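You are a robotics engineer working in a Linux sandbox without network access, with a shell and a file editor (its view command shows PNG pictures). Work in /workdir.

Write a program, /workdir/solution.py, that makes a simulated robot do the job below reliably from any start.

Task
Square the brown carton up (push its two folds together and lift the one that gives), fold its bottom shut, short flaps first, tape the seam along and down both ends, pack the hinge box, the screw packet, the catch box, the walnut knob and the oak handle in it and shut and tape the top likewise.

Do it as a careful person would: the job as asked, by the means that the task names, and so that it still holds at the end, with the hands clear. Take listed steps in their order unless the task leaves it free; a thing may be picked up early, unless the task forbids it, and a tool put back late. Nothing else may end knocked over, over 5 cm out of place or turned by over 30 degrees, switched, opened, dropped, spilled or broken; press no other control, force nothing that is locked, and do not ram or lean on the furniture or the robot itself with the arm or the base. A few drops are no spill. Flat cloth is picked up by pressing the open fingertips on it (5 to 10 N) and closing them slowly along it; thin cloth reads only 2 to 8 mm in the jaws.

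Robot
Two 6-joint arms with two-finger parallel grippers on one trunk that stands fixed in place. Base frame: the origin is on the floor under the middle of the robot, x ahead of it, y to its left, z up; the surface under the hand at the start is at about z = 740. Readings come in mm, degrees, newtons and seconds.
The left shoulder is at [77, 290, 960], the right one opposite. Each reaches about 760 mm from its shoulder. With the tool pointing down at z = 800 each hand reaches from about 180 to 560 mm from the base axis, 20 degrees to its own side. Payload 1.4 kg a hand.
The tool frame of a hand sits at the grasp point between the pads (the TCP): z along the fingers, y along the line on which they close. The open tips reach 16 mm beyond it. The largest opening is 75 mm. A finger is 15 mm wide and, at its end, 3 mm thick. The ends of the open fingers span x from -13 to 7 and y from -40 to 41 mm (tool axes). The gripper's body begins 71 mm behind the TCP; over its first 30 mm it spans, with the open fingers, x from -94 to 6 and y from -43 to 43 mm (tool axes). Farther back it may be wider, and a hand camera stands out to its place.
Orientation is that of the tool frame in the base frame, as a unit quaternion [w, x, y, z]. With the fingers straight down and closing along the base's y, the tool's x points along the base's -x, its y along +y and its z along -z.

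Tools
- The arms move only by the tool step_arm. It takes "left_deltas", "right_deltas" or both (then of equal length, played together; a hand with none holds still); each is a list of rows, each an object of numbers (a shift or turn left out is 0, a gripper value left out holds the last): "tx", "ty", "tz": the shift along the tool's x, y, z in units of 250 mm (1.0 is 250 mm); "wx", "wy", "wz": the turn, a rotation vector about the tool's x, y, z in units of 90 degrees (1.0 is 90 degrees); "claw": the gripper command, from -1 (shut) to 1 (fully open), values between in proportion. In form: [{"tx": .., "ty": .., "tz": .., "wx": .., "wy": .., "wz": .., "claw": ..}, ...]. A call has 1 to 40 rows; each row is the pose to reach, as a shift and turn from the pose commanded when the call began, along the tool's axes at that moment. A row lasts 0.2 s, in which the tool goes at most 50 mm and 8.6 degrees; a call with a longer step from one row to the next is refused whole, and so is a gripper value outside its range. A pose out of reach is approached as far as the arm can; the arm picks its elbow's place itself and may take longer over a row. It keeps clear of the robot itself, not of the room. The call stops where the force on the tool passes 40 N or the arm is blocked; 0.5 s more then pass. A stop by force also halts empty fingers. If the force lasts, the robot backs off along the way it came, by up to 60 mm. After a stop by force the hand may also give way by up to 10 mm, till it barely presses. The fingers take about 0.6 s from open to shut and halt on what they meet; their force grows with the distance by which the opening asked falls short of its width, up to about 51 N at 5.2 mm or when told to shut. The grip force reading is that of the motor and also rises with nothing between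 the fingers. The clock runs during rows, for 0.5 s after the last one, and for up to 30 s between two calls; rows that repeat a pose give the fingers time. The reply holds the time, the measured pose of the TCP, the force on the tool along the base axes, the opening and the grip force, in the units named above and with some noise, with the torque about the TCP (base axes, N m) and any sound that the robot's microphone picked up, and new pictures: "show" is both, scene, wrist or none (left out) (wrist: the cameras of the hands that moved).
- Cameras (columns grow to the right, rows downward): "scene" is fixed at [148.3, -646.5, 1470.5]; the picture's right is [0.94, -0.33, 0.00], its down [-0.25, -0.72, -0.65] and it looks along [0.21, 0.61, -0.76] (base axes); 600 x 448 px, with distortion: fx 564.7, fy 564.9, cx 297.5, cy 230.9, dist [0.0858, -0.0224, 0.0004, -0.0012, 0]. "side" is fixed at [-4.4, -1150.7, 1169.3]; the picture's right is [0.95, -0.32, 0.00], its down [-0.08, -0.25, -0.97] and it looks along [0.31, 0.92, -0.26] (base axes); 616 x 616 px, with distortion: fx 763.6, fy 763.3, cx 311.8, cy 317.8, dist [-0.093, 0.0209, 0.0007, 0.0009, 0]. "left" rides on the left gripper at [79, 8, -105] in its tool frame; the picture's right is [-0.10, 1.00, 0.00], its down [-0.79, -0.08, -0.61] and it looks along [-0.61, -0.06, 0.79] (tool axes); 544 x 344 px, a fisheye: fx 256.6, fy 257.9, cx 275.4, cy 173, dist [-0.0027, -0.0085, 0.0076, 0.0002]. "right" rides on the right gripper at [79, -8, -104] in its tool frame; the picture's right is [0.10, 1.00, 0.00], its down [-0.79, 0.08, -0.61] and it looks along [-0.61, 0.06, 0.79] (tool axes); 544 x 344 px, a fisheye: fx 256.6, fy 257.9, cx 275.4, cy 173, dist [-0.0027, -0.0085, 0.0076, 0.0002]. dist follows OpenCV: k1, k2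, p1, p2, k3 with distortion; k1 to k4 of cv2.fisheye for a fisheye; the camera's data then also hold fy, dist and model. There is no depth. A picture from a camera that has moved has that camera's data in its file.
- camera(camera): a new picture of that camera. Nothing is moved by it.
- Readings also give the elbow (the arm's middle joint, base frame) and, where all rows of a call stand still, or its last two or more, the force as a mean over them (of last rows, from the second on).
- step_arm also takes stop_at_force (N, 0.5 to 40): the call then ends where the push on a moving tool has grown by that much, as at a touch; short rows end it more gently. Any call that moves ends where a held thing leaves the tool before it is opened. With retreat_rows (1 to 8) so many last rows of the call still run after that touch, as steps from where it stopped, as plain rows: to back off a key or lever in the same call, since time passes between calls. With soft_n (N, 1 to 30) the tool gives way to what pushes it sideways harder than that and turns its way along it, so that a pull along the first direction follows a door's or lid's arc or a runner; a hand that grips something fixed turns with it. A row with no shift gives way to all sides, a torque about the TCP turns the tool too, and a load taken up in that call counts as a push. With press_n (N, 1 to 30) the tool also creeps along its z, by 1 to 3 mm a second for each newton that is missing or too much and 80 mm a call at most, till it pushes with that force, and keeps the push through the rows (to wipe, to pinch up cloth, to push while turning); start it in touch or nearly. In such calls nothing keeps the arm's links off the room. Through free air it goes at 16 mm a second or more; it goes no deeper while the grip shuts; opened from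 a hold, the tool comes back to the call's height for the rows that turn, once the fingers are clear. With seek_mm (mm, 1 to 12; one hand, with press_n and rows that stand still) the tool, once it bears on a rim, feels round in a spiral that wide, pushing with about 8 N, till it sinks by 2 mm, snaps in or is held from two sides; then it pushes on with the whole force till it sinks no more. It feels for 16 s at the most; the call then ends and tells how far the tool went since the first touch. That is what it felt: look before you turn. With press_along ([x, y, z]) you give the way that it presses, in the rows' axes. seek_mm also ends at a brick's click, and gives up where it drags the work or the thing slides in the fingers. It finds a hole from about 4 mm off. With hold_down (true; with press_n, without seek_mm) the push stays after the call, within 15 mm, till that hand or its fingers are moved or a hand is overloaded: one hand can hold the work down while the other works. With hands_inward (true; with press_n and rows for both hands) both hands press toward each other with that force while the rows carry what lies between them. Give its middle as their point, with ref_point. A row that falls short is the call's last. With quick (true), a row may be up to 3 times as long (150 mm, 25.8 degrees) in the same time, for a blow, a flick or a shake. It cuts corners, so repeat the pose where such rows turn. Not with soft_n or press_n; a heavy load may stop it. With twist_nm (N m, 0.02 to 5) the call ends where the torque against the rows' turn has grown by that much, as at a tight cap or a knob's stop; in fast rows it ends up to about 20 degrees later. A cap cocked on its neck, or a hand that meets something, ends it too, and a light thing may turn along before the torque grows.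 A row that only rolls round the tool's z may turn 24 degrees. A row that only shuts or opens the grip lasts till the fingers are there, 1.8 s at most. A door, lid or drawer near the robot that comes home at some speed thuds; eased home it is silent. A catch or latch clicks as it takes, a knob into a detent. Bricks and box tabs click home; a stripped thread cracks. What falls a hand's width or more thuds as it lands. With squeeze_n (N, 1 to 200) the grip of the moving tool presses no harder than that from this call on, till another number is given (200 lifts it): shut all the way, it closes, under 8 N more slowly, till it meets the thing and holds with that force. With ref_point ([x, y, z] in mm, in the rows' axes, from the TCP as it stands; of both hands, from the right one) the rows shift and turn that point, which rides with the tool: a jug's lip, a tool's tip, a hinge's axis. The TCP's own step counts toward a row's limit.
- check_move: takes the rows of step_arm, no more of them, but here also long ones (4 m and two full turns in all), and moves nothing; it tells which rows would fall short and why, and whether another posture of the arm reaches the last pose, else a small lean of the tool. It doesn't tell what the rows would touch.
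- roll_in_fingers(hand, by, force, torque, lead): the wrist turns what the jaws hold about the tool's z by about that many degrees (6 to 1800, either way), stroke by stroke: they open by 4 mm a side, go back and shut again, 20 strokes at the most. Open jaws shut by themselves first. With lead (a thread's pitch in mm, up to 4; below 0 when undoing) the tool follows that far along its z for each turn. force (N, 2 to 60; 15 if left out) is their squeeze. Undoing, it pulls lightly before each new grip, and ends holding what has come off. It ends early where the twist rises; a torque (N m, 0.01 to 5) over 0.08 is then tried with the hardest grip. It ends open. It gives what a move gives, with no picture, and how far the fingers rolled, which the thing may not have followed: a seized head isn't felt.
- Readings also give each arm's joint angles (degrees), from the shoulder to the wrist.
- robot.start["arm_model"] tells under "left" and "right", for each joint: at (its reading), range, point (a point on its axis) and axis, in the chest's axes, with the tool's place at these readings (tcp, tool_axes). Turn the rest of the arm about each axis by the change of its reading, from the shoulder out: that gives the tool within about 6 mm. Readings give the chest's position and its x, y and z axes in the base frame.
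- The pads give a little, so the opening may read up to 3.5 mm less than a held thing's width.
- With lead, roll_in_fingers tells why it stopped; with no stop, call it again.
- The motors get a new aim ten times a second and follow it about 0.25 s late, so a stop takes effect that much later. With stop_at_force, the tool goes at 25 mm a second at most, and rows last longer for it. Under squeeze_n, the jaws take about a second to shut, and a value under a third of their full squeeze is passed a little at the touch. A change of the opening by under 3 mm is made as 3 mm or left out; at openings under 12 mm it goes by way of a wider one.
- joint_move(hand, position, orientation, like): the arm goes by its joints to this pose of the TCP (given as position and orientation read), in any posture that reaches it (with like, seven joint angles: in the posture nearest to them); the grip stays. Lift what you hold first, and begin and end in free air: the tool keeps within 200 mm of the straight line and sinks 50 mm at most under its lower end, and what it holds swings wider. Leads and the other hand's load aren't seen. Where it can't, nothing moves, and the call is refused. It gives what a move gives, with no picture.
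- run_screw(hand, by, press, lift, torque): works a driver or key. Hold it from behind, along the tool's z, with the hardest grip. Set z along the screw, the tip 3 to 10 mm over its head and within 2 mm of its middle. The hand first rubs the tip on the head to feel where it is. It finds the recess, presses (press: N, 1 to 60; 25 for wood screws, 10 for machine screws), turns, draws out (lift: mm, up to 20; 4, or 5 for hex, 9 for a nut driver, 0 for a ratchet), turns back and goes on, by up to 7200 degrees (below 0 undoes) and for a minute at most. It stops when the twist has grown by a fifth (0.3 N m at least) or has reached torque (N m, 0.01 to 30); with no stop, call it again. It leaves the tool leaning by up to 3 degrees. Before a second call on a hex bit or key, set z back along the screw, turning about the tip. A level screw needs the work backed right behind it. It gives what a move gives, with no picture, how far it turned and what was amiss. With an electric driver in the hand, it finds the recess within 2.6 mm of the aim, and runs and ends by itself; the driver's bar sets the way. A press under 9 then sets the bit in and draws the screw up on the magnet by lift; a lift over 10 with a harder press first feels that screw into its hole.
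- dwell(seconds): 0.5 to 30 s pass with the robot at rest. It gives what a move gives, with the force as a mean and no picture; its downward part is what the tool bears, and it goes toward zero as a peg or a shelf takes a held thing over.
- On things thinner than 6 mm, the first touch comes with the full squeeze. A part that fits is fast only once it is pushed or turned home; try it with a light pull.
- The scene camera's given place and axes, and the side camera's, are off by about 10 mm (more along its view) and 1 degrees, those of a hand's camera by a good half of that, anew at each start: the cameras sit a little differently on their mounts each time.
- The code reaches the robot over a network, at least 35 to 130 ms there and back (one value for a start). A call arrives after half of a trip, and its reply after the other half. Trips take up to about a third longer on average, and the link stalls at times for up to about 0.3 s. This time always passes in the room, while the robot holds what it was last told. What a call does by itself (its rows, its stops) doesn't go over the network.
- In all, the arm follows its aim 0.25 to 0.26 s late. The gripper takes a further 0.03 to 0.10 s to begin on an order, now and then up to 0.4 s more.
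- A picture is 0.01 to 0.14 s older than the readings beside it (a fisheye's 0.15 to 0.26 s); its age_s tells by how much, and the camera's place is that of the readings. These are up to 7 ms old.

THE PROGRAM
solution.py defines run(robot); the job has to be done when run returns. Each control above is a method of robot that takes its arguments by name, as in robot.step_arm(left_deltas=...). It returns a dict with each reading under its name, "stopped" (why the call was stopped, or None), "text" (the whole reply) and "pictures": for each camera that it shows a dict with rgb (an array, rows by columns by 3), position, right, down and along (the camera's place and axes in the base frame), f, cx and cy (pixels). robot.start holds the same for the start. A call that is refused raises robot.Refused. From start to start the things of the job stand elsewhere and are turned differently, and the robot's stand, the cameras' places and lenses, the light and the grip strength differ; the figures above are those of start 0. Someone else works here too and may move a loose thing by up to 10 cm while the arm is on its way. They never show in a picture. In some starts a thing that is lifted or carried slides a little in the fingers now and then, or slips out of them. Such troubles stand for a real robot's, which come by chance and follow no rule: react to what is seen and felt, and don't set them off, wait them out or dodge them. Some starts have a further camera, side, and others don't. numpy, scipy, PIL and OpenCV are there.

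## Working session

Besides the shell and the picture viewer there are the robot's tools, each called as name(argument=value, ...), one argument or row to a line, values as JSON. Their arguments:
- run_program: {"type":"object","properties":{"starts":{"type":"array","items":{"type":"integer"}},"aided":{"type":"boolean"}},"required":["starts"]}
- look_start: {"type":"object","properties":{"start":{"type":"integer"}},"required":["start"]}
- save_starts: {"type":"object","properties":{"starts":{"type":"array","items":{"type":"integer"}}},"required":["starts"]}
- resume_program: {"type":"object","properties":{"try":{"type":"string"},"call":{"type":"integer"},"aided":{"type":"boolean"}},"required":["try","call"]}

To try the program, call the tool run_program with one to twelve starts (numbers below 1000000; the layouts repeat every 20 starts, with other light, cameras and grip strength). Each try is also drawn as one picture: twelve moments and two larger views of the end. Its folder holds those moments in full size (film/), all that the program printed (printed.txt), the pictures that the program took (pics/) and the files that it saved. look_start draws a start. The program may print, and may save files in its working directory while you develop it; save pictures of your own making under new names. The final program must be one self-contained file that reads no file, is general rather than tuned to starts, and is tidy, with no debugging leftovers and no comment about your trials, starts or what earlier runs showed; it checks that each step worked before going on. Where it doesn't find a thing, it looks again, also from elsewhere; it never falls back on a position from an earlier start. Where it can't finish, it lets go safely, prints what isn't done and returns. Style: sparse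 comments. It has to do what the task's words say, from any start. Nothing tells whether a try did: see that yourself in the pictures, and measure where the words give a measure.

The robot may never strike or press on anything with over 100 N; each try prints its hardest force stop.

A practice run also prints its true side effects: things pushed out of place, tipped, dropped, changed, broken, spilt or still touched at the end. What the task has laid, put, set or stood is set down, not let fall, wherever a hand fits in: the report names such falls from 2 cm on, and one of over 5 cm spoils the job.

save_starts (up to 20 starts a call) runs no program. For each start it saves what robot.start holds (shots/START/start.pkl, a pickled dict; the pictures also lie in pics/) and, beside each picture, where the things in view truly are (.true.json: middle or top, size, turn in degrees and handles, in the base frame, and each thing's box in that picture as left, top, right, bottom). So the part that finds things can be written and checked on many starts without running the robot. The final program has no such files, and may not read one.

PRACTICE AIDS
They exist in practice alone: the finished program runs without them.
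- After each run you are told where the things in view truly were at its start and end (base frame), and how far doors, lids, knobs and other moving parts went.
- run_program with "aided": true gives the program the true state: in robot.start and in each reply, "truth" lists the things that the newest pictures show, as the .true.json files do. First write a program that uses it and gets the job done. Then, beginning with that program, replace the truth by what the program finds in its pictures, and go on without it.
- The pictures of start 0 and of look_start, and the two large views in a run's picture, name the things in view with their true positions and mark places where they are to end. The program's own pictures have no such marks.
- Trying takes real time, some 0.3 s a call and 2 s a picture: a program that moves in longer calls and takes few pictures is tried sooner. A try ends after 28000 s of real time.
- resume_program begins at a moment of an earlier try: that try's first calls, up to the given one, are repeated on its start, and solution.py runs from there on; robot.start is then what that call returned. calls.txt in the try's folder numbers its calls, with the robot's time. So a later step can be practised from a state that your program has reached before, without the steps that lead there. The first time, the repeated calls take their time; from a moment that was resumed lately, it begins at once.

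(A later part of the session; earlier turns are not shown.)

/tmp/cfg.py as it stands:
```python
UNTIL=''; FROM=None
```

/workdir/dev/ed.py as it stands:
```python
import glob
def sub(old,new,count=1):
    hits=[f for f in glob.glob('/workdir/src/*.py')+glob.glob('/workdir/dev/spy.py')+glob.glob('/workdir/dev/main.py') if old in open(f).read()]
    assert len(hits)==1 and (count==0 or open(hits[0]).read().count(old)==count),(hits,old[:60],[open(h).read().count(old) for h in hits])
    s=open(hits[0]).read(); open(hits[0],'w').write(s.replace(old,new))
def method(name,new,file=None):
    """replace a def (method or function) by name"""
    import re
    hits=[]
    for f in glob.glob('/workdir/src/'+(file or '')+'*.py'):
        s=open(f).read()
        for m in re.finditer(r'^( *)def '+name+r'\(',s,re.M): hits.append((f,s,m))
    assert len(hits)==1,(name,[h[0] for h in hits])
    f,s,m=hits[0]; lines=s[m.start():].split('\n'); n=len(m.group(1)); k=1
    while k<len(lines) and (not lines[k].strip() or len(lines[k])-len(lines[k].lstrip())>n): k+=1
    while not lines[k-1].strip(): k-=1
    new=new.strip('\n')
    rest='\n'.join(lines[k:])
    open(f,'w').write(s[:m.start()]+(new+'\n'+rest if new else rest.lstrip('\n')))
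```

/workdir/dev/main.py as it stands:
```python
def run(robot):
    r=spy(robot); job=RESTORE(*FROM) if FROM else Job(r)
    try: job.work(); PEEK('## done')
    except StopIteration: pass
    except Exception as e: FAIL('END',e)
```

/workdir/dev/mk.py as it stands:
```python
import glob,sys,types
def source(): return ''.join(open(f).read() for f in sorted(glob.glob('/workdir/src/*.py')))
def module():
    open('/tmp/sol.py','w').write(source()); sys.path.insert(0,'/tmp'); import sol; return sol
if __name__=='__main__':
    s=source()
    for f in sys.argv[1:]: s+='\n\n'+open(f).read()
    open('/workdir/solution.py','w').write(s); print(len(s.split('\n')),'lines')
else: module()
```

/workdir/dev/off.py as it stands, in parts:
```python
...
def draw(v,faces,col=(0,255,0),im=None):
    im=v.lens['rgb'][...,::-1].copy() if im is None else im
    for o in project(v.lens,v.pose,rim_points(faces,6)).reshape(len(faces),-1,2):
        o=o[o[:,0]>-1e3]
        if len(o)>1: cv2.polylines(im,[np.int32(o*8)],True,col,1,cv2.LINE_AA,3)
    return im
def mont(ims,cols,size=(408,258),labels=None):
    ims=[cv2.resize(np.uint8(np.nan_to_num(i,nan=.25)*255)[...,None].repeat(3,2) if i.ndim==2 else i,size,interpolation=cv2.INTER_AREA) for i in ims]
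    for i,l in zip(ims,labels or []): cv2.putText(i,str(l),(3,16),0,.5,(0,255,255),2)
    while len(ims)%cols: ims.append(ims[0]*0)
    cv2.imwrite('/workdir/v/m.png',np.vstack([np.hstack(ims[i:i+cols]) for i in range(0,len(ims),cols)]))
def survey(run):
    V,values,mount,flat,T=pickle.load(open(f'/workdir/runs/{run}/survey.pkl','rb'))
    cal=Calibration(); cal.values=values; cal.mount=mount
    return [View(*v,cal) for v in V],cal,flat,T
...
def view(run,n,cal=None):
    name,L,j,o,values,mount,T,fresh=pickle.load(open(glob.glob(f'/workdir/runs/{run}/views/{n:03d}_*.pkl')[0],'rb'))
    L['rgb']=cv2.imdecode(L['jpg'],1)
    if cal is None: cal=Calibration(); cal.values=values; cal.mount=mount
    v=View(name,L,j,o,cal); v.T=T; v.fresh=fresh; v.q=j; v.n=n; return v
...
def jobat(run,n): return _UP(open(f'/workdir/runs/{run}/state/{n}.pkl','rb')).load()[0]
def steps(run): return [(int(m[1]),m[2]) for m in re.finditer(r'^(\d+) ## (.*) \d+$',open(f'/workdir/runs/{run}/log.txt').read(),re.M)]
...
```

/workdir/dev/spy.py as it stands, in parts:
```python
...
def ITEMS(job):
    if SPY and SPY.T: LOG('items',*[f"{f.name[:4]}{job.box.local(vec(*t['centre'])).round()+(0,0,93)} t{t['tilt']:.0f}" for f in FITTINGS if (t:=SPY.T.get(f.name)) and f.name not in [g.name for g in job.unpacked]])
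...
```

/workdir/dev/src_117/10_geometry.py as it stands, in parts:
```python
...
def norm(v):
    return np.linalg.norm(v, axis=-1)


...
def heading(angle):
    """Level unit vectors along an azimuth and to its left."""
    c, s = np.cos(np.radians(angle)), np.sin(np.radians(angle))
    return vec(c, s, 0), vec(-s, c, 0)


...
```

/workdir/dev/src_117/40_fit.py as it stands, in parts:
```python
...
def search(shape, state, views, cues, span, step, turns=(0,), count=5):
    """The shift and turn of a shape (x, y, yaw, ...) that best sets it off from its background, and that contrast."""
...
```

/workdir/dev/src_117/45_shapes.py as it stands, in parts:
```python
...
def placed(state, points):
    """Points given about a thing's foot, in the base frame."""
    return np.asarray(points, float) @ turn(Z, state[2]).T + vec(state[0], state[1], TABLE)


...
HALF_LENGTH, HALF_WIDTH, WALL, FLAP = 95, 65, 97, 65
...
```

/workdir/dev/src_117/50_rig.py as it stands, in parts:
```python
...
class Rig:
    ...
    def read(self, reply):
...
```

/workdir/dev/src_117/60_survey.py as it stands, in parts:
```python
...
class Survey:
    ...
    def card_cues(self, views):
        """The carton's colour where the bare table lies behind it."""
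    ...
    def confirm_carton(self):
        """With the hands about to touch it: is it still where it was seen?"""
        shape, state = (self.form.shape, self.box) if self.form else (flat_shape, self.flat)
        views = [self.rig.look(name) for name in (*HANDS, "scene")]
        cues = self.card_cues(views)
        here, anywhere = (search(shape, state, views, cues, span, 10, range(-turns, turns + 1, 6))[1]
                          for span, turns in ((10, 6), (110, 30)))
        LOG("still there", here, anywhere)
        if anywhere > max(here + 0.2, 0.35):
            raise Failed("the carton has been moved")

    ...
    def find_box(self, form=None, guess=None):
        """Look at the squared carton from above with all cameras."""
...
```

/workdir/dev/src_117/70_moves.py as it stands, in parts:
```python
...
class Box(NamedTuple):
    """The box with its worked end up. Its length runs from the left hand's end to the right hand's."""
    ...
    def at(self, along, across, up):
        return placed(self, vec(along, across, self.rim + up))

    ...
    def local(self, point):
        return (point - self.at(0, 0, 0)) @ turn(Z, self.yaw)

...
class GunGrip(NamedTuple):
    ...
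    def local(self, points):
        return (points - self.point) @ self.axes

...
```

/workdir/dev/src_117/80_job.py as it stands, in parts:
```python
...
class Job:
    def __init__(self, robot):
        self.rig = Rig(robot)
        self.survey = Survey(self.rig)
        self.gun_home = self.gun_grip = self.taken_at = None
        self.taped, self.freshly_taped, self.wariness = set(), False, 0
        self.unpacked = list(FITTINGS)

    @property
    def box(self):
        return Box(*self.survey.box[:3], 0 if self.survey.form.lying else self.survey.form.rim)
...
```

```bash
cd /workdir; sed -n 276,512p src/80_job.py
```

```text
                return min(rig.ease(hand, here.moved(share * shift), rig.room["body"], rig.load[hand], other)
                           for share in (0.5, 1))

            rig.glide(**{hand: [here, here.moved(self.choose(shifts, spare, 0)[0])]})

    # ------------------------------------------------------------ standing the box up and turning it over

    def upend(self):
        """Pinch the lying box's upper flap, tip it into line with the jaws, lift, and set it down at the workplace."""
        form = INVERTED if self.survey.form == SLEEVE else UPRIGHT
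        rig, goal = self.rig, self.workplace(form)
        height = form.rim + FLAP - 12

        def path(option):
            pitch, swing, along = option
            box, (skew, _, _, flap, _) = self.box, self.survey.box[3:]
            top, edge = 2 * HALF_WIDTH * heading(skew)[1], (FLAP - 12) * heading(flap)[0]
            grasp = box.pinch(along + top[0] / 2, -WALL / 2 - edge[0], top[1] + 2 - edge[1], pitch, swing, 60)
            along += top[0] / 2
            between, diagonal = Box(*np.mean([box, goal], axis=0)[:3], 0), vec(top[1], height - 2, 0)
            landing = [turn(Z, tilt) @ diagonal + vec(-top[1] / 2 - tilt / 2, -form.rim, 0) for tilt in (20, 13, 6, 0)]
            return [grasp.backed(50), grasp, box.pinch(along, -77, diagonal @ heading(25)[0], 65, swing),
                    box.pinch(along, -60, norm(diagonal) + 10, 55, swing),
                    between.pinch(along, 10, norm(diagonal) + 14, 8, swing),
                    goal.pinch(along, landing[0][0], landing[0][1] + 18, 3, swing),
                    *(goal.pinch(along, across, up, 3, swing) for across, up, _ in landing)]

        options = list(itertools.product((55, 45), (35, 50), (-20, 0)))
        option, room = self.choose(options, lambda option: self.spare({"left": path(option)}, "carton"), 16)
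        LOG("pinch", option, room)
        if room < 12:
            self.carry(self.lying_place(), 95)
            option, room = self.choose(options, lambda option: self.spare({"left": path(option)}, "carton"), 16)
        before, grasp, in_line, *way = path(option)
        self.survey.park("right")
        self.approach(left=before)
        rig.glide(left=grasp)
        rig.grip("left", 0, 25)
        PEEK("pinched", rig.opening["left"], rig.force["left"])
        if rig.opening["left"] < 1:
            raise Failed("the flap is not between the fingers")
        rig.load["left"] = Load(2.5)
        self.survey.expect(form, np.r_[goal[:3], self.survey.box[3:]])
        rig.glide(step=7, rest=5, left=in_line)
        PEEK("in line", rig.opening["left"], rig.force["left"])
        rig.glide(step=15, spin=4, left=way[:3])
        PEEK("hang", rig.opening["left"], rig.force["left"])
        rig.glide(step=8, left=way[3:])
        PEEK("down", rig.opening["left"], rig.force["left"])
        rig.release("left", 50)
        rig.glide(step=20, left=way[-1]._replace(opening=50).backed(70))
        self.survey.find_box()

    def lying_place(self):
        """Where the lying box clears the placard and its flap is easy to pinch."""
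        reach = self.survey.form.rim - WALL / 2

        def spare(box):
            corners = np.array([box.at(along, reach, 0) for along in (-95, 0, 95)])
            return min(self.spare({"left": [box.pinch(0, -102, 132, 45, 35, 60).backed(50)]}, "carton"),
                       distances(corners, self.rig.room["placard"]).min())

        return self.choose([Box(x, -110, -88, 0) for x in range(420, 350, -10)], spare, 30)[0]

    def tip_over(self):
        """Lift the taped box by two off-centre points, so that it swings onto its side."""
        goal = self.lying_place()
        self.bear(self.box._replace(rim=0), goal,
                  [(-38, 123, 40), (-38, 100, 18), (-38, 100), (-38, 100, 0, 6), (0, 154, 0, 6)],
                  [(-16, 154, 0, 6), (-16, 103, 0, 6), (-16, 103), (-16, 120, 40)])
        self.survey.find_box(ON_ITS_SIDE, np.r_[goal[:3], np.zeros(5)])

    # ------------------------------------------------------------ flaps

    def fold_short_flaps(self):
        """Fold both in at once, and crease them by closing the jaws on wall and flap."""
        rig, box = self.rig, self.box
        self.approach(left=box.short("left", -50, 100, 20), right=box.short("right", -45, 52, 20, across=-110))
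        rig.glide(step=20, **both(box.short, (-38, 52, 20)))
        PEEK("ready", *rig.force.values())
        rig.glide(step=10, **both(box.short, (0, 48, 30, 2), (20, 42, 50, 5, 2), (35, 30, 65, 3, 5), (42, 8, 75, 0, 6),
                                  (40, -15, 75, -2, 5), (38, -36, 75, -4, 4)))
        PEEK("in", *rig.force.values())
        closest, squeeze = ((11, -36, 17), 200) if self.survey.form == INVERTED else ((19, -36, 22), 24)
        rig.glide(rest=3, squeeze=squeeze, **both(box.short, (39, -36, 45), (26, -36, 32), closest))
        rig.wait(6)
        PEEK("pliers", *rig.force.values(), *rig.opening.values())
        rig.glide(rest=3, **both(box.short, (42, -34)))
        rig.glide(**both(box.short, (38, 26, 70), (-30, 40, 20)))
        rig.glide(step=25, left=box.short("left", -50, 100, 20), right=box.short("right", -45, 45, 20, across=-130))
        self.survey.box[[5, 7]] = 90
        self.survey.find_box()

    def fold_long_flaps(self):
        """Both at once, so that the box stays put; one that is folded already is held flat for the other."""
        rig, box = self.rig, self.box
        folded = {"left": self.survey.box[6] > 33, "right": self.survey.box[4] > 33}
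        paths = both(box.long, (95, 50), (68, 52, 1), (58, 51, 5, 1), (50, 48, 6, 2), (40, 44, 6, 4), (33, 39, 5, 6),
                     (27, 28, 4, 8), (24, 18, 2, 10), (23, 6, 0, 12))
        self.approach(left=box.long("left", 115, 60), right=box.long("right", 130, 60))
        for first in sorted(set(folded.values()), reverse=True):
            rig.glide(step=8, **{hand: paths[hand] for hand in HANDS if folded[hand] == first})
        rig.wait(6)
        PEEK("pressed", *[box.local(rig.where(hand).point) for hand in HANDS], *rig.force.values())
        rig.glide(step=15, **both(box.long, (45, 55), (100, 75)))
        self.survey.box[[4, 6]] = 50
        self.survey.find_box()
        if max(self.survey.box[4::2]) < 33:
            self.fold_short_flaps()

    # ------------------------------------------------------------ the tape gun

    def take_gun(self, grip):
        rig, survey = self.rig, self.survey
        for _ in range(4):
            before = survey.gun
            rig.travel(right=grip.aim(before, 90, 60))
            state, agreement, _ = match_gun([rig.look("right")], before, 24, before[3:])
            if agreement < 0.5:
                survey.find_gun()
            else:
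                survey.note_gun(state)
                if norm(state[:2] - before[:2]) < 12:
                    break
        rig.glide(step=15, right=[grip.aim(survey.gun, up, 60) for up in (50, 0)])
        held = rig.grip("right", 0, 200)
        LOG("gun held", rig.opening["right"], rig.force["right"])
        if not 17 < held < abs(grip.axes[:, 1]) @ (0, 22, 32) + 5:
            raise Failed("the gun's handle is not between the fingers")
        if self.gun_home is None:
            self.gun_home = survey.gun
        rig.load["right"], self.gun_grip = grip.load, grip
        del rig.room["gun"]

    def lay_gun(self, state):
        rig, grip = self.rig, self.gun_grip
        for up in (17, 12, 8, 4, 1):
            rig.glide(step=8, right=grip.aim(state, up))
            if rig.force["right"][2] > 6:
                break
        LOG("gun laid", up, rig.force["right"])
        rig.load["right"] = None
        rig.glide(right=grip.aim(state, up))
        rig.grip("right", 60)
        rig.glide(step=20, right=grip.aim(state, 90, 60))
        self.survey.note_gun(state)

    def shift_gun(self, goal):
        """Lay the gun at a goal, or as far toward it as one grip allows."""
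        rig, survey = self.rig, self.survey

        def way(shares):
            change = np.r_[shares[0] * (goal[:2] - survey.gun[:2]), shares[1] * wrap(goal[2] - survey.gun[2]), 0]
            return np.linspace(survey.gun, survey.gun + change, 5)

        def spare(option):
            states, grip = way(option[0]), option[1]
            return min(self.spare({"right": [grip.aim(state, up, 60) for state in states[::4] for up in (0, 90)]}, "gun"),
                       self.spare({"right": [grip.aim(state, 30) for state in states[2:]]}, "gun", load=grip.load),
                       rig.ease("right", grip.aim(survey.gun, 0, 30), rig.room["gun"][1:]) + 8)

        options = itertools.product(((1, 1), (1, 0.5), (0.5, 0.5)), [grip.from_above(survey.gun) for grip in SHIFTING_GRIPS])
        (shares, grip), room = self.choose(options, lambda option: min(spare(option), 99 if min(option[0]) == 1 else 1))
        LOG("shift", goal, room, shares, grip.axes[:, 2])
        if room < 0:
            self.swing_gun()
        else:
            self.take_gun(grip)
            states = way(shares)
            rig.glide(step=8, right=[grip.aim(state, 30) for state in states])
            self.lay_gun(states[-1])

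    def swing_gun(self):
        """Turn a gun that cannot be gripped as it lies, till its handle points toward the arm."""
        rig, gun = self.rig, self.survey.gun
        wanted = wrap(azimuth(placed(gun, 0 * Z) - SHOULDER["right"]) - gun[2])
        angles = np.sign(wanted) * vec(np.clip(abs(wanted) - 10, 25, 70), 30, -70, -30)

        def spare(option):
            poses = swinging_poses(gun, *option)
            return min(self.spare({"right": poses[:2]}), self.spare({"right": poses[2:]}, "gun", also=rig.room["gun"][1:2]))

        options = itertools.product(angles, (-100, -70), (20, 32, 44, 8, 56), (0, -25, 25), (0, -80, 80))
        option, room = self.choose(options, spare, 4)
        LOG("swing", vec(*option), room)
        first, *rest = swinging_poses(gun, *option)
        rig.travel(right=first)
        rig.glide(step=7, right=rest)
        self.survey.note_gun(gun + (0, 0, option[0], 0))
        self.survey.find_gun()

    def gun_place(self, gun, poses):
        """The nearest way for the gun to rest in which the hand has room for its poses on it."""
        solids = self.rig.obstacles("table", "gun")

        def spare(state):
            return min(self.spare({"right": poses(state)}, "gun"),
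                       *((distances(on_gun([*state[:3], roll], GUN_BALLS[:, :3]), solids) - GUN_BALLS[:, 3]).min() - 20
                         for roll in {0, state[3]}))

        origins = [gun] if self.gun_home is None else [gun, np.r_[self.gun_home[:2], gun[2:]]]
        states = [origin + change for origin in origins
                  for change in itertools.product(range(-90, 61, 30), (0, -25, 25), range(-180, 180, 5), [0])]
        goal, room = self.choose(sorted(states, key=lambda state: norm((state - gun) * (0.5, 0.5, 1, 1))), spare, 18)
        return gun if spare(gun) > min(4, room - 8) else goal

    def right_gun(self):
        """Roll a gun that has fallen the wrong way up by a quarter turn toward its plate."""
        rig, survey = self.rig, self.survey
        self.take_gun(ROLLING_GRIP.from_above(survey.gun))
        _, *rolling, back, up = rolling_poses(survey.gun)
        rig.load["right"] = None
        rig.glide(step=6, right=rolling)
        rig.grip("right", back.opening)
        rig.glide(right=[back, up])
        survey.find_gun()

    def hold_flaps_down(self):
        rig, box, angle = self.rig, self.box, min(self.survey.box[4::2])
        span = np.clip(2 * FLAP * (1 - heading(angle)[0][1]) + 24, 50, 75)
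        steps = [(50, 0, span), (28, 4, 50), (15, 10, 44)] if angle < 70 else [(4, 0)]
        self.approach(left=box.straddle(80, 0, span))
        rig.glide(step=8, left=[*(box.straddle(*step) for step in (*steps, (5, 17))), box.straddle(5, 20, push=2.5)])
        if abs(box.local(rig.where("left").point)[2] - 4) > 14:
            raise Failed("the flaps do not lie flat under the fingers")

    def roll(self, *steps, step=8):
        return self.rig.glide(step=step, spin=4, right=[self.box.roll(WORK_GRIP, *values) for values in steps])

    def roller(self):
        return self.box.local(self.rig.where("right", WORK_GRIP.local(ROLLER)).point)

    def start_tape(self):
        """Stick the tape's end on the far wall and roll it up over the edge."""
        self.rig.travel(right=self.box.roll(WORK_GRIP, 150, -20, 90, across=-30))
        for push in (-6, -8, -10):
            self.roll((130, -46, 90), step=15)
```

```bash
cd /workdir; cat > /tmp/st.py <<'E'
import glob,re,collections
d=collections.defaultdict(list)
for f in sorted(glob.glob('runs/*/log.txt')):
    n=int(f.split('/')[1][:3])
    if n<89: continue
    step=None; L=open(f).read().split('\n')
    for i,l in enumerate(L):
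        m=re.match(r'\d+ ## (.*) \d+$',l)
        if m: step=m.group(1)
        m=re.match(r'(\d+) still there (\S+) (\S+)',l)
        if m:
            h,a=float(m.group(2)),float(m.group(3))
            d[step].append((h,a,f.split('/')[1],m.group(1),'FAILED' in L[i+1]))
for k,v in d.items():
    v.sort()
    print(k,len(v),'med',v[len(v)//2][0],[(h,a,r[:3]+r[9:],c,'F'*F) for h,a,r,c,F in v[:4]])
print()
for k,v in d.items():
    for h,a,r,c,F in v:
        if a>h+0.06: print(k,h,a,r,c,F)
E
python3 /tmp/st.py; ls runs/117_start143/pics | grep -E "^(26[0-9])_"
```

```text
square the carton 98 med 0.81 [(0.58, 0.52, '100123', '80', ''), (0.58, 0.58, '117149', '95', ''), (0.59, 0.52, '089105', '78', ''), (0.59, 0.59, '089119', '66', '')]
turn the bottom up 36 med 0.73 [(0.25, 0.19, '117149', '119', ''), (0.31, 0.22, '100123', '105', ''), (0.43, 0.31, '117143', '108', ''), (0.5, 0.41, '105139', '106', '')]
fold the short bottom flaps 36 med 0.81 [(0.63, 0.58, '100129', '137', ''), (0.68, 0.57, '089106', '124', ''), (0.68, 0.68, '089114', '125', ''), (0.71, 0.7, '100122', '131', '')]
fold the long bottom flaps 36 med 0.76 [(0.66, 0.52, '089106', '144', ''), (0.66, 0.66, '117159', '144', ''), (0.69, 0.68, '100126', '165', ''), (0.69, 0.68, '105134', '155', '')]
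tape the bottom 50 med 0.83 [(0.5, 0.28, '100120', '226', ''), (0.58, 0.52, '089105', '163', ''), (0.58, 0.56, '105125', '184', ''), (0.61, 0.31, '100123', '173', '')]
tip the carton over 32 med 0.69 [(0.38, 0.27, '105133', '232', ''), (0.39, 0.24, '105138', '220', ''), (0.4, 0.23, '117142', '243', ''), (0.42, 0.32, '117146', '331', '')]
turn the top up 35 med 0.81 [(0.42, 0.23, '117149', '272', ''), (0.62, 0.4, '117146', '351', ''), (0.67, 0.24, '100120', '294', ''), (0.67, 0.28, '117143', '243', '')]
pack the hinge box 31 med 0.83 [(0.19, 0.38, '117143', '265', ''), (0.64, 0.33, '117149', '294', ''), (0.67, 0.57, '089114', '302', ''), (0.69, 0.46, '117144', '260', '')]
pack the screw packet 31 med 0.87 [(0.66, 0.63, '100126', '308', ''), (0.69, 0.49, '100120', '337', ''), (0.69, 0.59, '117148', '277', ''), (0.71, 0.42, '117149', '315', '')]
pack the catch box 31 med 0.82 [(0.6, 0.45, '117144', '327', ''), (0.69, 0.64, '100126', '330', ''), (0.71, 0.57, '100128', '297', ''), (0.72, 0.4, '089110', '285', '')]
pack the walnut knob 33 med 0.83 [(0.53, 0.34, '089110', '306', ''), (0.61, 0.57, '089114', '368', ''), (0.67, 0.37, '100120', '407', ''), (0.69, 0.54, '100128', '318', '')]
pack the oak handle 31 med 0.8 [(0.62, 0.38, '100120', '426', ''), (0.62, 0.57, '101126', '475', ''), (0.68, 0.41, '089110', '325', ''), (0.68, 0.59, '089114', '387', '')]
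fold the short top flaps 35 med 0.93 [(0.84, 0.7, '089114', '403', ''), (0.84, 0.77, '105133', '381', ''), (0.84, 0.82, '117146', '498', ''), (0.84, 0.84, '089110', '341', '')]
fold the long top flaps 28 med 0.71 [(0.61, 0.61, '117159', '410', ''), (0.62, 0.61, '089110', '358', ''), (0.63, 0.54, '105125', '448', ''), (0.64, 0.55, '105132', '375', '')]
tape the top 29 med 0.83 [(0.51, 0.25, '100123', '447', ''), (0.54, 0.41, '105125', '466', ''), (0.65, 0.5, '089105', '405', ''), (0.72, 0.6, '117159', '428', '')]
make room at the bottom 12 med 0.63 [(0.01, 0.05, '117149', '136', ''), (0.52, 0.29, '117146', '129', ''), (0.61, 0.38, '117142', '130', ''), (0.62, 0.48, '089106', '219', '')]
make room at the top 8 med 0.76 [(0.33, 0.61, '095100', '285', 'F'), (0.62, 0.59, '089114', '252', ''), (0.74, 0.74, '117143', '525', ''), (0.75, 0.75, '117143', '431', '')]
check the bottom tape 2 med 0.76 [(0.73, 0.65, '115135', '388', ''), (0.76, 0.65, '115135', '554', '')]

pack the hinge box 0.19 0.38 117_start143 265 False
make room at the top 0.33 0.61 095_start100 285 True
```

```bash
cd /workdir; ls runs/117_start143 runs/117_start143/pics | head -30; cat dev/pc.py; cat dev/off.py; grep -n "def search" -A32 src/40_fit.py
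```

```text
runs/117_start143:
calls.txt
film
film.png
log.txt
pics
printed.txt
solution.py
state
views

runs/117_start143/pics:
000_left.json
000_left.png
000_right.json
000_right.png
000_scene.json
000_scene.png
000_side.json
000_side.png
001_scene.json
001_scene.png
002_right.json
002_right.png
003_left.json
003_left.png
006_right.json
006_right.png
007_scene.json
007_scene.png
"""pc.py run x0 y0 x1 y1 scale cols files... -> v/m.png (crops of pics/NNN_cam.png; -k = k-th last scene picture)"""
import sys,cv2,numpy as np,glob
run=sys.argv[1]; x0,y0,x1,y1=map(int,sys.argv[2:6]); s=float(sys.argv[6]); cols=int(sys.argv[7]); ims=[]
calls=open(f'/workdir/runs/{run}/calls.txt').read().split('\n')
cams=[int(l.split()[0]) for l in calls if l.endswith('camera')]
files=[f for f in sorted(glob.glob(f'/workdir/runs/{run}/pics/*.png'),key=lambda f:int(f.split('/')[-1].split('_')[0])) if not f.split('/')[-1].startswith('000')]
M=dict(zip(cams[::-1],files[::-1]))
for a in sys.argv[8:]:
    im=cv2.imread(M[int(a)])[y0:y1,x0:x1]; c=np.zeros((y1-y0,x1-x0,3),np.uint8); c[:im.shape[0],:im.shape[1]]=im
    c=cv2.resize(c,None,fx=s,fy=s,interpolation=cv2.INTER_CUBIC if s>1 else cv2.INTER_AREA); cv2.putText(c,a,(3,16),0,.5,(0,255,255),2); ims.append(c)
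while len(ims)%cols: ims.append(ims[0]*0)
cv2.imwrite('/workdir/v/m.png',np.vstack([np.hstack(ims[i:i+cols]) for i in range(0,len(ims),cols)]))
import sys; sys.path.insert(0,'/workdir/dev')
import mk,pickle,json,time; from sol import *
np.set_printoptions(precision=1,suppress=True,linewidth=200)
def tool(r,h): w=r[h+'_orientation']; return vec(*r[h+'_position']),Rotation.from_quat([*w[1:],w[0]]).as_matrix()
def mkview(name,c,r,cal): return View(name,c,{h:inverse(h,*tool(r,h)) for h in HANDS},{h:r[h+'_opening'] for h in HANDS},cal)
def start(i):
    s=pickle.load(open(f'/workdir/shots/{i}/start.pkl','rb'))
    T={t['name']:t for j in (i%20,i%20+20) for c in('scene','left','right','side') for t in json.load(open(f'/workdir/shots/{j}/pics/000_{c}.true.json'))['things']}
    return s,T
def draw(v,faces,col=(0,255,0),im=None):
    im=v.lens['rgb'][...,::-1].copy() if im is None else im
    for o in project(v.lens,v.pose,rim_points(faces,6)).reshape(len(faces),-1,2):
        o=o[o[:,0]>-1e3]
        if len(o)>1: cv2.polylines(im,[np.int32(o*8)],True,col,1,cv2.LINE_AA,3)
    return im
def mont(ims,cols,size=(408,258),labels=None):
    ims=[cv2.resize(np.uint8(np.nan_to_num(i,nan=.25)*255)[...,None].repeat(3,2) if i.ndim==2 else i,size,interpolation=cv2.INTER_AREA) for i in ims]
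    for i,l in zip(ims,labels or []): cv2.putText(i,str(l),(3,16),0,.5,(0,255,255),2)
    while len(ims)%cols: ims.append(ims[0]*0)
    cv2.imwrite('/workdir/v/m.png',np.vstack([np.hstack(ims[i:i+cols]) for i in range(0,len(ims),cols)]))
def survey(run):
    V,values,mount,flat,T=pickle.load(open(f'/workdir/runs/{run}/survey.pkl','rb'))
    cal=Calibration(); cal.values=values; cal.mount=mount
    return [View(*v,cal) for v in V],cal,flat,T
import glob,sol
def LOG(*a): print(*[f'{x:.2f}' if isinstance(x,(float,np.floating)) else x for x in a])
sol.LOG=sol.PEEK=LOG; sol.TAPE=sol.ITEMS=sol.TRUE=sol.BOX=sol.WHERE=lambda *a:""
def view(run,n,cal=None):
    name,L,j,o,values,mount,T,fresh=pickle.load(open(glob.glob(f'/workdir/runs/{run}/views/{n:03d}_*.pkl')[0],'rb'))
    L['rgb']=cv2.imdecode(L['jpg'],1)
    if cal is None: cal=Calibration(); cal.values=values; cal.mount=mount
    v=View(name,L,j,o,cal); v.T=T; v.fresh=fresh; v.q=j; v.n=n; return v
def numbers(run): return sorted({int(f.split('/')[-1][:3]) for f in glob.glob(f'/workdir/runs/{run}/views/*.pkl')})
import io,re,os
class _UP(pickle.Unpickler):
    def persistent_load(s,k): return OldGrip if k=='GunGrip' else getattr(sol,k,None)
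class OldGrip(tuple):
    def __new__(c,*a): return GunGrip(*a[:2])
def jobat(run,n): return _UP(open(f'/workdir/runs/{run}/state/{n}.pkl','rb')).load()[0]
def steps(run): return [(int(m[1]),m[2]) for m in re.finditer(r'^(\d+) ## (.*) \d+$',open(f'/workdir/runs/{run}/log.txt').read(),re.M)]
def boxes(run): return [(int(m[1]),vec(*map(float,m[2].split())),m[3]) for m in re.finditer(r'^(\d+) box \[(.*?)\](.*)',open(f'/workdir/runs/{run}/log.txt').read(),re.M)]
def ortho(v,x0=100,x1=750,y0=-900,y1=-200,s=2,im=None):
    g=np.stack(np.meshgrid(np.arange(x1,x0,-s),np.arange(y1,y0,-s),[740.],indexing='ij'),-1)[:,:,0]
    o=sample(v.lens['rgb'][...,::-1].copy() if im is None else im,project(v.lens,v.pose,g))
    if im is None: o[(x1%100)//s::100//s,::4]=(0,255,0); o[::4,(y1%100)//s::100//s]=(0,255,0)
    return o
26:def search(shape, state, views, cues, span, step, turns=(0,), count=5):
27-    """The shift and turn of a shape (x, y, yaw, ...) that best sets it off from its background, and that contrast."""
28-    line = np.arange(-(span // step), span // step + 1) * step
29-    shifts = np.stack(np.meshgrid(line, line, [0.0]), -1).reshape(-1, 1, 3)
30-    trials = np.array(state, float) + np.outer(turns, np.arange(len(state)) == 2)
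31-    totals, seen = np.zeros((2, len(trials), len(shifts)))
32-    poses = [view.pose for view in views]
33-    for number, faces in enumerate(map(shape, trials)):
34-        for view, pose, cue in zip(views, poses, cues):
35-            index, pixels, normals = outline(view, pose, faces, count, 150)
36-            if len(index) < 4:
37-                continue
38-            points = rim_of(faces, count)[index]
39-            out = rays(view.lens, pose, pixels + normals) - rays(view.lens, pose, pixels)
40-            out *= max(step, 3) / norm(out)[:, None]
41-            inner, outer = (sample(cue, project(view.lens, pose, points + side * out + shifts), np.nan)
42-                            for side in (-1, 1))
43-            totals[number] += np.nansum(np.clip(inner - outer, -1, 1), axis=1)
44-            seen[number] += np.isfinite(inner - outer).sum(axis=1)
45-    scores = totals / np.maximum(seen, max(0.8 * seen.max(), 4 * count))
46-    number, shift = np.unravel_index(scores.argmax(), scores.shape)
47-    trials[number, :2] += shifts[shift, 0, :2]
48-    return trials[number], scores.max()
49-
50-
51-def edges(view, cue, faces, count, reach):
52-    """Where the cue drops across the outline: rim point numbers, pixels, normals, and how many were looked for."""
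53-    index, pixels, normals = outline(view, view.pose, faces, count)
54-    if not len(index):
55-        return index, pixels, normals, 0
56-    steps = np.arange(-reach - 1.5, reach + 1.6, 0.5)
57-    profile = sample(cue, pixels[:, None] + steps[:, None] * normals[:, None], np.nan)
58-    steps = steps[3:-3]
```

```bash
cd /workdir; cat > /tmp/a.py <<'E'
from off import *
ims=[];lab=[]
for run,st,ns in (('117_start143',255,(263,264,265)),('117_start149',None,(134,135,136))):
    if st is None: st=[n for n,_ in steps(run) if n<=ns[0]][-1]
    J=jobat(run,st); S=J.survey
    V=[view(run,n) for n in ns]
    for v in V: ims.append(draw(v,S.carton)); lab.append(f'{run[-3:]} {v.n} {v.name}')
    cues=S.card_cues(V)
    for span,t in ((10,6),(110,30),(160,30)):
        print(run,span,search(S.form.shape,S.box,V,cues,span,10,range(-t,t+1,6)))
mont(ims,3,labels=lab)
E
dev/py /tmp/a.py; sed -n 30,60p runs/117_start149/log.txt | cut -c1-200
```

```text
117_start143 10 (array([ 423.3, -100.1,  -43.9,    2.1,   -3.5,   -2.1,   -8.3,    0.8]), np.float64(0.1892193265863367))
117_start143 110 (array([ 383.3, -180.1,  -55.9,    2.1,   -3.5,   -2.1,   -8.3,    0.8]), np.float64(0.39148592716687686))
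117_start143 160 (array([ 383.3, -180.1,  -55.9,    2.1,   -3.5,   -2.1,   -8.3,    0.8]), np.float64(0.36318573966083756))
117_start149 10 (array([ 355.4, -142. ,  -51.4,   -6.5,   -3. ,   -0.8,   -5. ,   -0.9]), np.float64(0.017518150806427))
117_start149 110 (array([ 365.4, -212. ,  -75.4,   -6.5,   -3. ,   -0.8,   -5. ,   -0.9]), np.float64(0.06429898334627455))
117_start149 160 (array([ 365.4, -272. ,  -45.4,   -6.5,   -3. ,   -0.8,   -5. ,   -0.9]), np.float64(0.07126658161481221))
101 push 25 [320.8  -1.    5.9] [ 0.7 26.1 10. ] [ -2.2 -23.7   0.9]
102 push 30 [319.6  -2.   11.3] [ 2.4 31.8 10.1] [ -2.5 -29.4   1.6]
103 thirty 8.62 [304.5  -1.9  64.4] [ 0.8 11.5  5.6] [ -0.9 -13.    3.8]
105 cradle [ 2.4 -0.8  9.2]
108 over [-0.4 -7.  23.8]
114 box [356.1 -67.3 -93.5  -3.   -2.   -0.5 -12.3   2.2] 0.73  
114 ## turn the bottom up 354
114 workplace Box(x=390, y=-120, yaw=-44, rim=162) 18.18
114 pinch (55, 35, -20) 16.55
119 still there 0.25 0.19
121 pinched 9.30 [-0.1  0.1  3.7]
122 in line 2.90 [ 0.1  0.6 -1.8]
123 hang 2.90 [-0.8  2.7 -2.4]
124 down 2.90 [-3.6  2.3  4.9]
131 box [ 365.4 -132.   -45.4   -6.5   -3.    -0.8   -5.    -0.9] 0.95  
131 room to work 2.38
131 workplace Box(x=390, y=-120, yaw=-44, rim=162) 18.18
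131 ## make room at the bottom 425
131 workplace Box(x=390, y=-120, yaw=-44, rim=162) 18.18
131 drag left 2 180 35 50.04
136 still there 0.01 0.05
146 box [ 385.9 -122.8  -45.2   -6.1   -2.5   -2.3   -3.4   -0.7] 0.93  
146 room to work 18.47
146 ## fold the short bottom flaps 472
153 still there 0.90 0.80
154 ready [-0.7  0.1  1.1] [-2.5 -0.3 -0.8]
155 in [ 2.  -0.9  2.6] [-1.4  0.9  2.5]
156   > stopped in row 10 (left hand): the held thing left the tool; the commanded pose is now the measured one
158 pliers [ 1.  -1.2 -1.8] [-1.   0.1  0.8] 16.70 17.20
168 box [ 386.2 -126.6  -42.2   -3.2   -1.4   90.   -13.2   90. ] 0.88  
168 room to work 10.40
```

View /workdir/v/m.png

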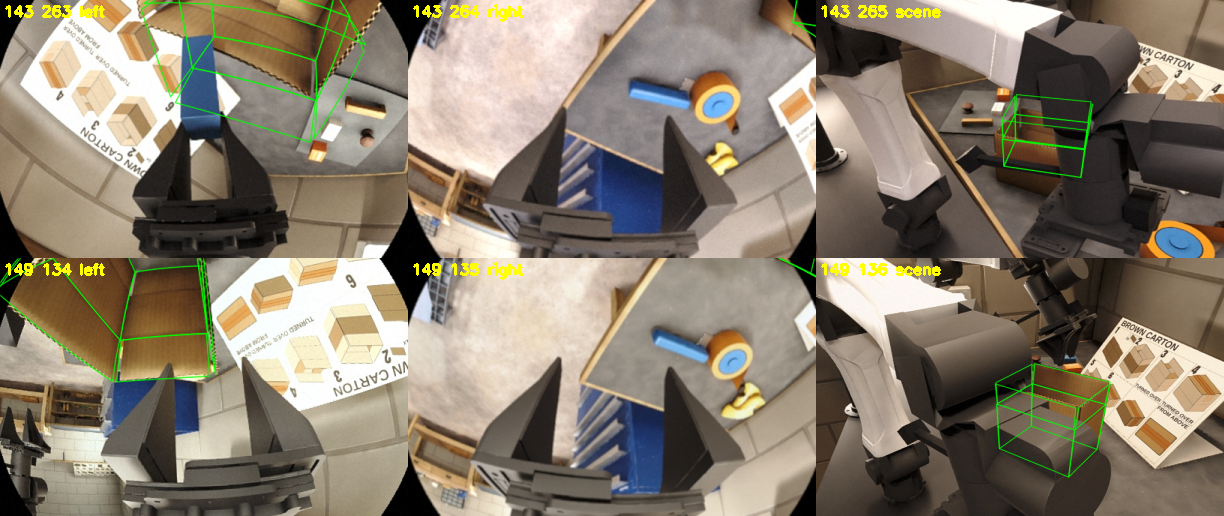

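```bash
cd /workdir; cat src/70_moves.py; cat > /tmp/st.py <<'E'
import glob,re,collections,numpy as np
d=collections.defaultdict(list)
for f in sorted(glob.glob('runs/*/log.txt')):
    n=int(f.split('/')[1][:3])
    if n<89: continue
    last=None
    for l in open(f):
        m=re.match(r'\d+ box \[(.*?)\]',l)
        if m: last=np.array(list(map(float,m[1].split())))
        m=re.match(r'\d+ ## (pack the hinge|fold the short \w+)',l)
        if m and last is not None and '143' not in f: d[m[1]].append(last[3:])
np.set_printoptions(precision=1,suppress=True)
for k,v in d.items():
    v=np.array(v); print(k,len(v),v.min(0),np.median(v,0),np.sort(v,0)[-2],v.max(0))
E
python3 /tmp/st.py;  python3 dev/pc.py 117_start143 0 0 600 448 0.7 3 382 383 384 394 396 400
```

```text
# ---------------------------------------------------------------- hand poses about the carton

SIDE = {"left": 1, "right": -1}


class Fold(NamedTuple):
    """A hand at its fold of the flat carton: where it feels the table, and its stance."""

    hand: str
    flat: np.ndarray
    floor: float = 2
    tilt: float = 42
    swing: float = 0
    across: float = 0

    def aim(self, along, up, push=0 * Z, opening=0, steeper=0):
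        side = SIDE[self.hand]
        R = lean(self.flat[2] + 90 - 90 * side, self.tilt - steeper, -90 * side) @ turn(Y, -self.swing)
        lower_tip = placed(self.flat, vec(along, self.across, self.floor + up))
        return Aim(lower_tip + R[:, 1] * np.sign(R[2, 1]) * opening / 2, R, opening, push)

    def outside(self, gap, up):
        return self.aim(65 - SIDE[self.hand] * (160 + gap), up)

    def squeeze(self, angle, force, up=3, opening=0, radius=130, down=0, steeper=0):
        """The left hand stops its fold while the right one pushes toward it, the end wall raised by `angle`."""
        c, s, _ = heading(angle)[0]
        line = vec(189 + 130 * c, 0, 130 * s)
        push = turn(Z, self.flat[2]) @ line * force / norm(line)
        if self.hand == "left":
            return self.aim(-95, 0, push * (1, 1, 0) - (2 + force / 4) * Z)
        steeper += np.interp(angle, (90, 140), (0, 22))
        return self.aim(95 + radius * c, up + radius * s, -push - down * Z, opening, steeper)


class Box(NamedTuple):
    """The box with its worked end up. Its length runs from the left hand's end to the right hand's."""

    x: float
    y: float
    yaw: float
    rim: float

    def at(self, along, across, up):
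        return placed(self, vec(along, across, self.rim + up))

    def way(self, along, across, up):
        return turn(Z, self.yaw) @ vec(along, across, up)

    def local(self, point):
        return (point - self.at(0, 0, 0)) @ turn(Z, self.yaw)

    def pinch(self, along, across, up, pitch, swing, opening=0):
        R = turn(Z, self.yaw + 90) @ turn(Y, -pitch) @ turn(X, -swing) @ lean(0, 0, 90)
        return Aim(self.at(along, across, up), R, opening, at=0 * Z)

    def by_flap(self, flap, facing, tilt, up=35, opening=0):
        """The jaws astride a raised flap."""
        along, across, _ = heading(90 * flap - 90)[0] * (HALF_LENGTH, HALF_WIDTH, 0)
        return Aim(self.at(along, across, up), lean(self.yaw + 90 * flap + facing, tilt), opening)

    def end(self, hand, stance, across, up, gap=0, force=0):
        """The shut fingertips against the hand's end wall."""
        point = self.at(-SIDE[hand] * (HALF_LENGTH + 1 + gap), across, up)
        az, (tilt, swing) = azimuth(point - SHOULDER[hand]), stance
        az += -22 if hand == "left" else np.clip(wrap(self.yaw + 180 - az), -68, 68)
        return Aim(point, lean(az + swing, tilt), 0, self.way(SIDE[hand] * force, 0, 0))

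    def short(self, hand, inside, up, opening=75, inward=0, down=0, across=0):
        """The leading finger `inside` mm in from the hand's end wall, the jaws closing along the box."""
        side = SIDE[hand]
        R = turn(self.way(0, 1, 0), -25) @ lean(self.yaw + 90, 10) if hand == "left" else lean(self.yaw + 90, 17)
        middle = self.at(side * (inside - 92.5), across - 16, up - 4) + side * opening / 2 * R[:, 1]
        return Aim(middle, R, opening, self.way(side * inward, 0, -down))

    def long(self, hand, across, up, inward=0, down=0):
        R, opening = (lean(self.yaw - 44, 58), 0) if hand == "left" else (lean(self.yaw + 90, 58), 75)
        return Aim(self.at(0, SIDE[hand] * across, up), R, opening, self.way(0, -SIDE[hand] * inward, -down))

    def straddle(self, up, down=0, opening=40, along=-30, across=0, push=0):
        return Aim(self.at(along, across, up), lean(self.yaw, 48), opening, self.way(push, 0, -down))

    def hold(self, along, across, up, down=0, swing=55, push=0):
        return Aim(self.at(along, across, up), lean(self.yaw - swing, 65), 0, self.way(push, 0, -down))

    def roll(self, grip, along, up, rise, push=0, down=0, across=0):
        """The gun's roller at a place on the seam, its handle raised by `rise` degrees from the way it tapes."""
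        gun = turn(Z, self.yaw) @ turn(Y, rise) @ turn(X, 90)
        return Aim(self.at(along, across, up), gun @ grip.axes, 0, self.way(push, 0, -down), grip.local(ROLLER))

    def inside(self, along, across, up, sway, tilt=18):
        return Aim(self.at(along, across, up), turn(self.way(0, 1, 0), -sway) @ lean(self.yaw + 90, tilt), 0, at=0 * Z)


def both(pose, *steps):
    return {hand: [pose(hand, *step) for step in steps] for hand in HANDS}


class GunGrip(NamedTuple):
    """The tool's place and axes on the gun."""

    point: np.ndarray
    axes: np.ndarray

    def local(self, points):
        return (points - self.point) @ self.axes

    def aim(self, state, up=0, opening=0):
        return Aim(on_gun(state, self.point) + up * Z, gun_axes(state) @ self.axes, opening, at=0 * Z)

    def from_above(self, state):
        """A gun that does not lie on its plate is taken far back, clear of it."""
        axes = gun_axes(state).T @ turn(Z, state[2]) @ self.axes
        return self._replace(point=GUN_PIVOT - 48 * X, axes=axes) if state[3] else self

    @property
    def load(self):
        return Load(22, 4.5, self.local(vec(20, 0, 29)), np.c_[self.local(GUN_BALLS[:, :3]), GUN_BALLS[:, 3]])


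GUN_BALLS = np.array([[-135, -17, 29, 20], [-100, -17, 29, 20], [30, -10, 29, 30], [30, 34, 29, 30], [52, 12, 29, 30],
                      [8, 12, 29, 30], [90, -30, 29, 28], [128, -42, 29, 28]])
ROLLER = vec(138, -50, 29)
WORK_GRIP = GunGrip(vec(-58, -17, 25), lean(0, 16, 180))
ROLLING_GRIP = GunGrip(vec(-60, -17, 29), lean(0, 25))
SHIFTING_GRIPS = [*(GunGrip(vec(-53, -17, 33), lean(0, tilt)) for tilt in (15, 25, 35, 45, 5)),
                  *(GunGrip(vec(-60, -17, 30), lean(0, tilt, 180)) for tilt in (15, 0, -20))]


def taking_poses(state):
    return [WORK_GRIP.aim(state, up, 60) for up in (90, 0)]


def swinging_poses(state, angle, along, tilt, swing, roll):
    """The shut fingertips come down beside the handle and push it round the roll."""
    centre, handle = on_gun(state, np.array([[40, 0, 29], [along, -17, 29]]))
    points = [centre + turn(Z, part) @ (handle - centre) - min(12, handle[2] - TABLE - 8) * Z
              for part in np.linspace(-18 * np.sign(angle), angle, 5)]
    aims = [Aim(point, lean(azimuth(point - SHOULDER["right"]) + swing, tilt, roll), 0) for point in points]
    return [aims[0].backed(45).moved(45 * Z), *aims, aims[-1].backed(45).moved(45 * Z)]


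def rolling_poses(state):
    grip = ROLLING_GRIP.from_above(state)
    rolling = [grip.aim(state - (0, 0, 0, roll), 2) for roll in np.linspace(0, 72 * np.sign(state[3]), 5)]
    back = rolling[-1].backed(45)._replace(opening=44)
    return [grip.aim(state, 90, 60), *rolling, back, back.moved(90 * Z)]
fold the short bottom 35 [-12.8 -13.3  -6.1 -11.5  -6.3] [-4.4 -2.6 -1.1 -6.8  0.1] [-0.1 -0.6  3.6 -0.9  1.7] [ 2.5  0.4  3.8 -0.2  2. ]
pack the hinge 35 [ -4.1 -13.3  -5.1 -13.3  -1.3] [ 1.1 -2.5 -1.8 -6.1  1.8] [ 2.3 -0.7  0.3 -0.9  7.9] [ 2.4 -0.5  0.9  0.3 10. ]
fold the short top 30 [ -2.3  -4.2  -6.  -18.7  -4.8] [ 1.9 -0.8 -0.2 -8.5 -0.6] [ 3.2  2.8  1.3 -3.1  3. ] [ 3.3  7.1  1.6 -2.7  3.6]Traceback (most recent call last):
  File "/workdir/dev/pc.py", line 9, in <module>
    im=cv2.imread(M[int(a)])[y0:y1,x0:x1]; c=np.zeros((y1-y0,x1-x0,3),np.uint8); c[:im.shape[0],:im.shape[1]]=im
                  ~^^^^^^^^
KeyError: 394
```

View /workdir/v/m.png

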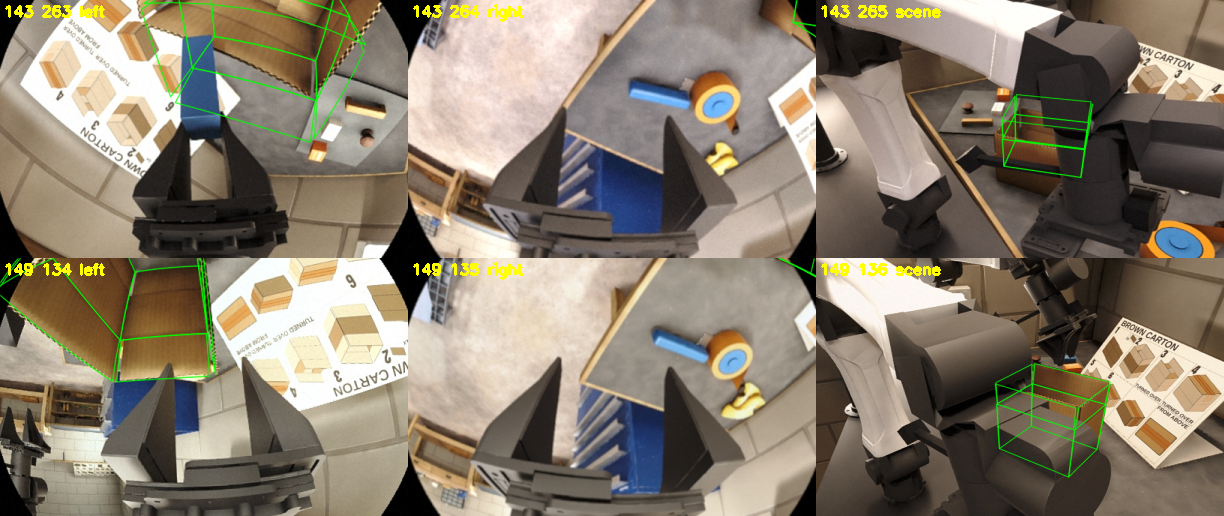

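```bash
cd /workdir; cat > /tmp/e.py <<'E'
from ed import *
sub("if anywhere > max(here + 0.2, 0.35):","if anywhere > max(here + 0.08, 0.2):")
sub('''        self.taken_at = None
        self.survey.find_box()
        ITEMS(self)''','''        self.taken_at = None
        self.survey.find_box()
        if norm(self.box.local(box.at(0, 0, 0))) > 30:
            self.unpacked.insert(0, fitting)
            self.survey.last_seen[fitting.name] = placed(self.box, 0 * Z)
        ITEMS(self)''')
sub('''        """Fold both in at once, and crease them by closing the jaws on wall and flap."""
        rig, box = self.rig, self.box
''','''        """Fold both in at once, clear of the far long flap, and crease them by closing the jaws on wall and flap."""
        overhang = FLAP * heading(np.clip(self.survey.box[6], 0, 20))[0][1]
        rig, box = self.rig, Box(*self.box.at(0, -overhang, 0)[:2], *self.box[2:])
''')
E
dev/py /tmp/e.py; cat dev/b.sh; dev/b.sh "" 117_start143 377; grep "##\|tape \[" runs/117_start146/log.txt | cut -c1-100 | sed -n 1,28p
```

```text
#!/bin/bash
# b.sh [until] [run call]
cd /workdir
if [ -n "$2" ]; then echo "UNTIL='$1'; FROM=('$2','$3')" > /tmp/cfg.py; grep "^$3 ##" runs/$2/log.txt; else echo "UNTIL='$1'; FROM=None" > /tmp/cfg.py; fi
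python3 dev/mk.py dev/spy.py /tmp/cfg.py dev/main.py && python3 -m py_compile solution.py
377 ## fold the short top flaps 1357
2326 lines
0 ## look round 0
55 ## square the carton 161
107 ## turn the bottom up 342
124 ## make room at the bottom 423
139 ## fold the short bottom flaps 465
158 ## fold the long bottom flaps 531
172 ## turn the tape gun 586
185 ## tape the bottom 617
235 ## check the bottom tape 911
244 tape [ 0.2 -0.5  8.7 11.9 81.3 91.  97.4 38. ]
252 tape [  0.2  -0.5   8.7  11.9 100.1 110.2 117.9  38. ]
252 ## make room at the bottom 944
274 ## tape the bottom 1004
315 ## check the bottom tape 1274
324 tape [80.1 76.1 44.6 66.2 76.5 97.3 95.6 57.1]
324 ## tip the carton over 1299
346 ## turn the top up 1366
363 ## pack the hinge box 1429
384 ## find the screw packet 1487
405 ## pack the screw packet 1553
426 ## pack the catch box 1603
447 ## pack the walnut knob 1657
470 ## pack the oak handle 1710
491 ## fold the short top flaps 1764
510 ## fold the long top flaps 1834
524 ## tape the top 1899
568 ## check the top tape 2176
577 tape [117.5 110.1  38.7  55.1  53.9  48.7  39.4  66.3]
```

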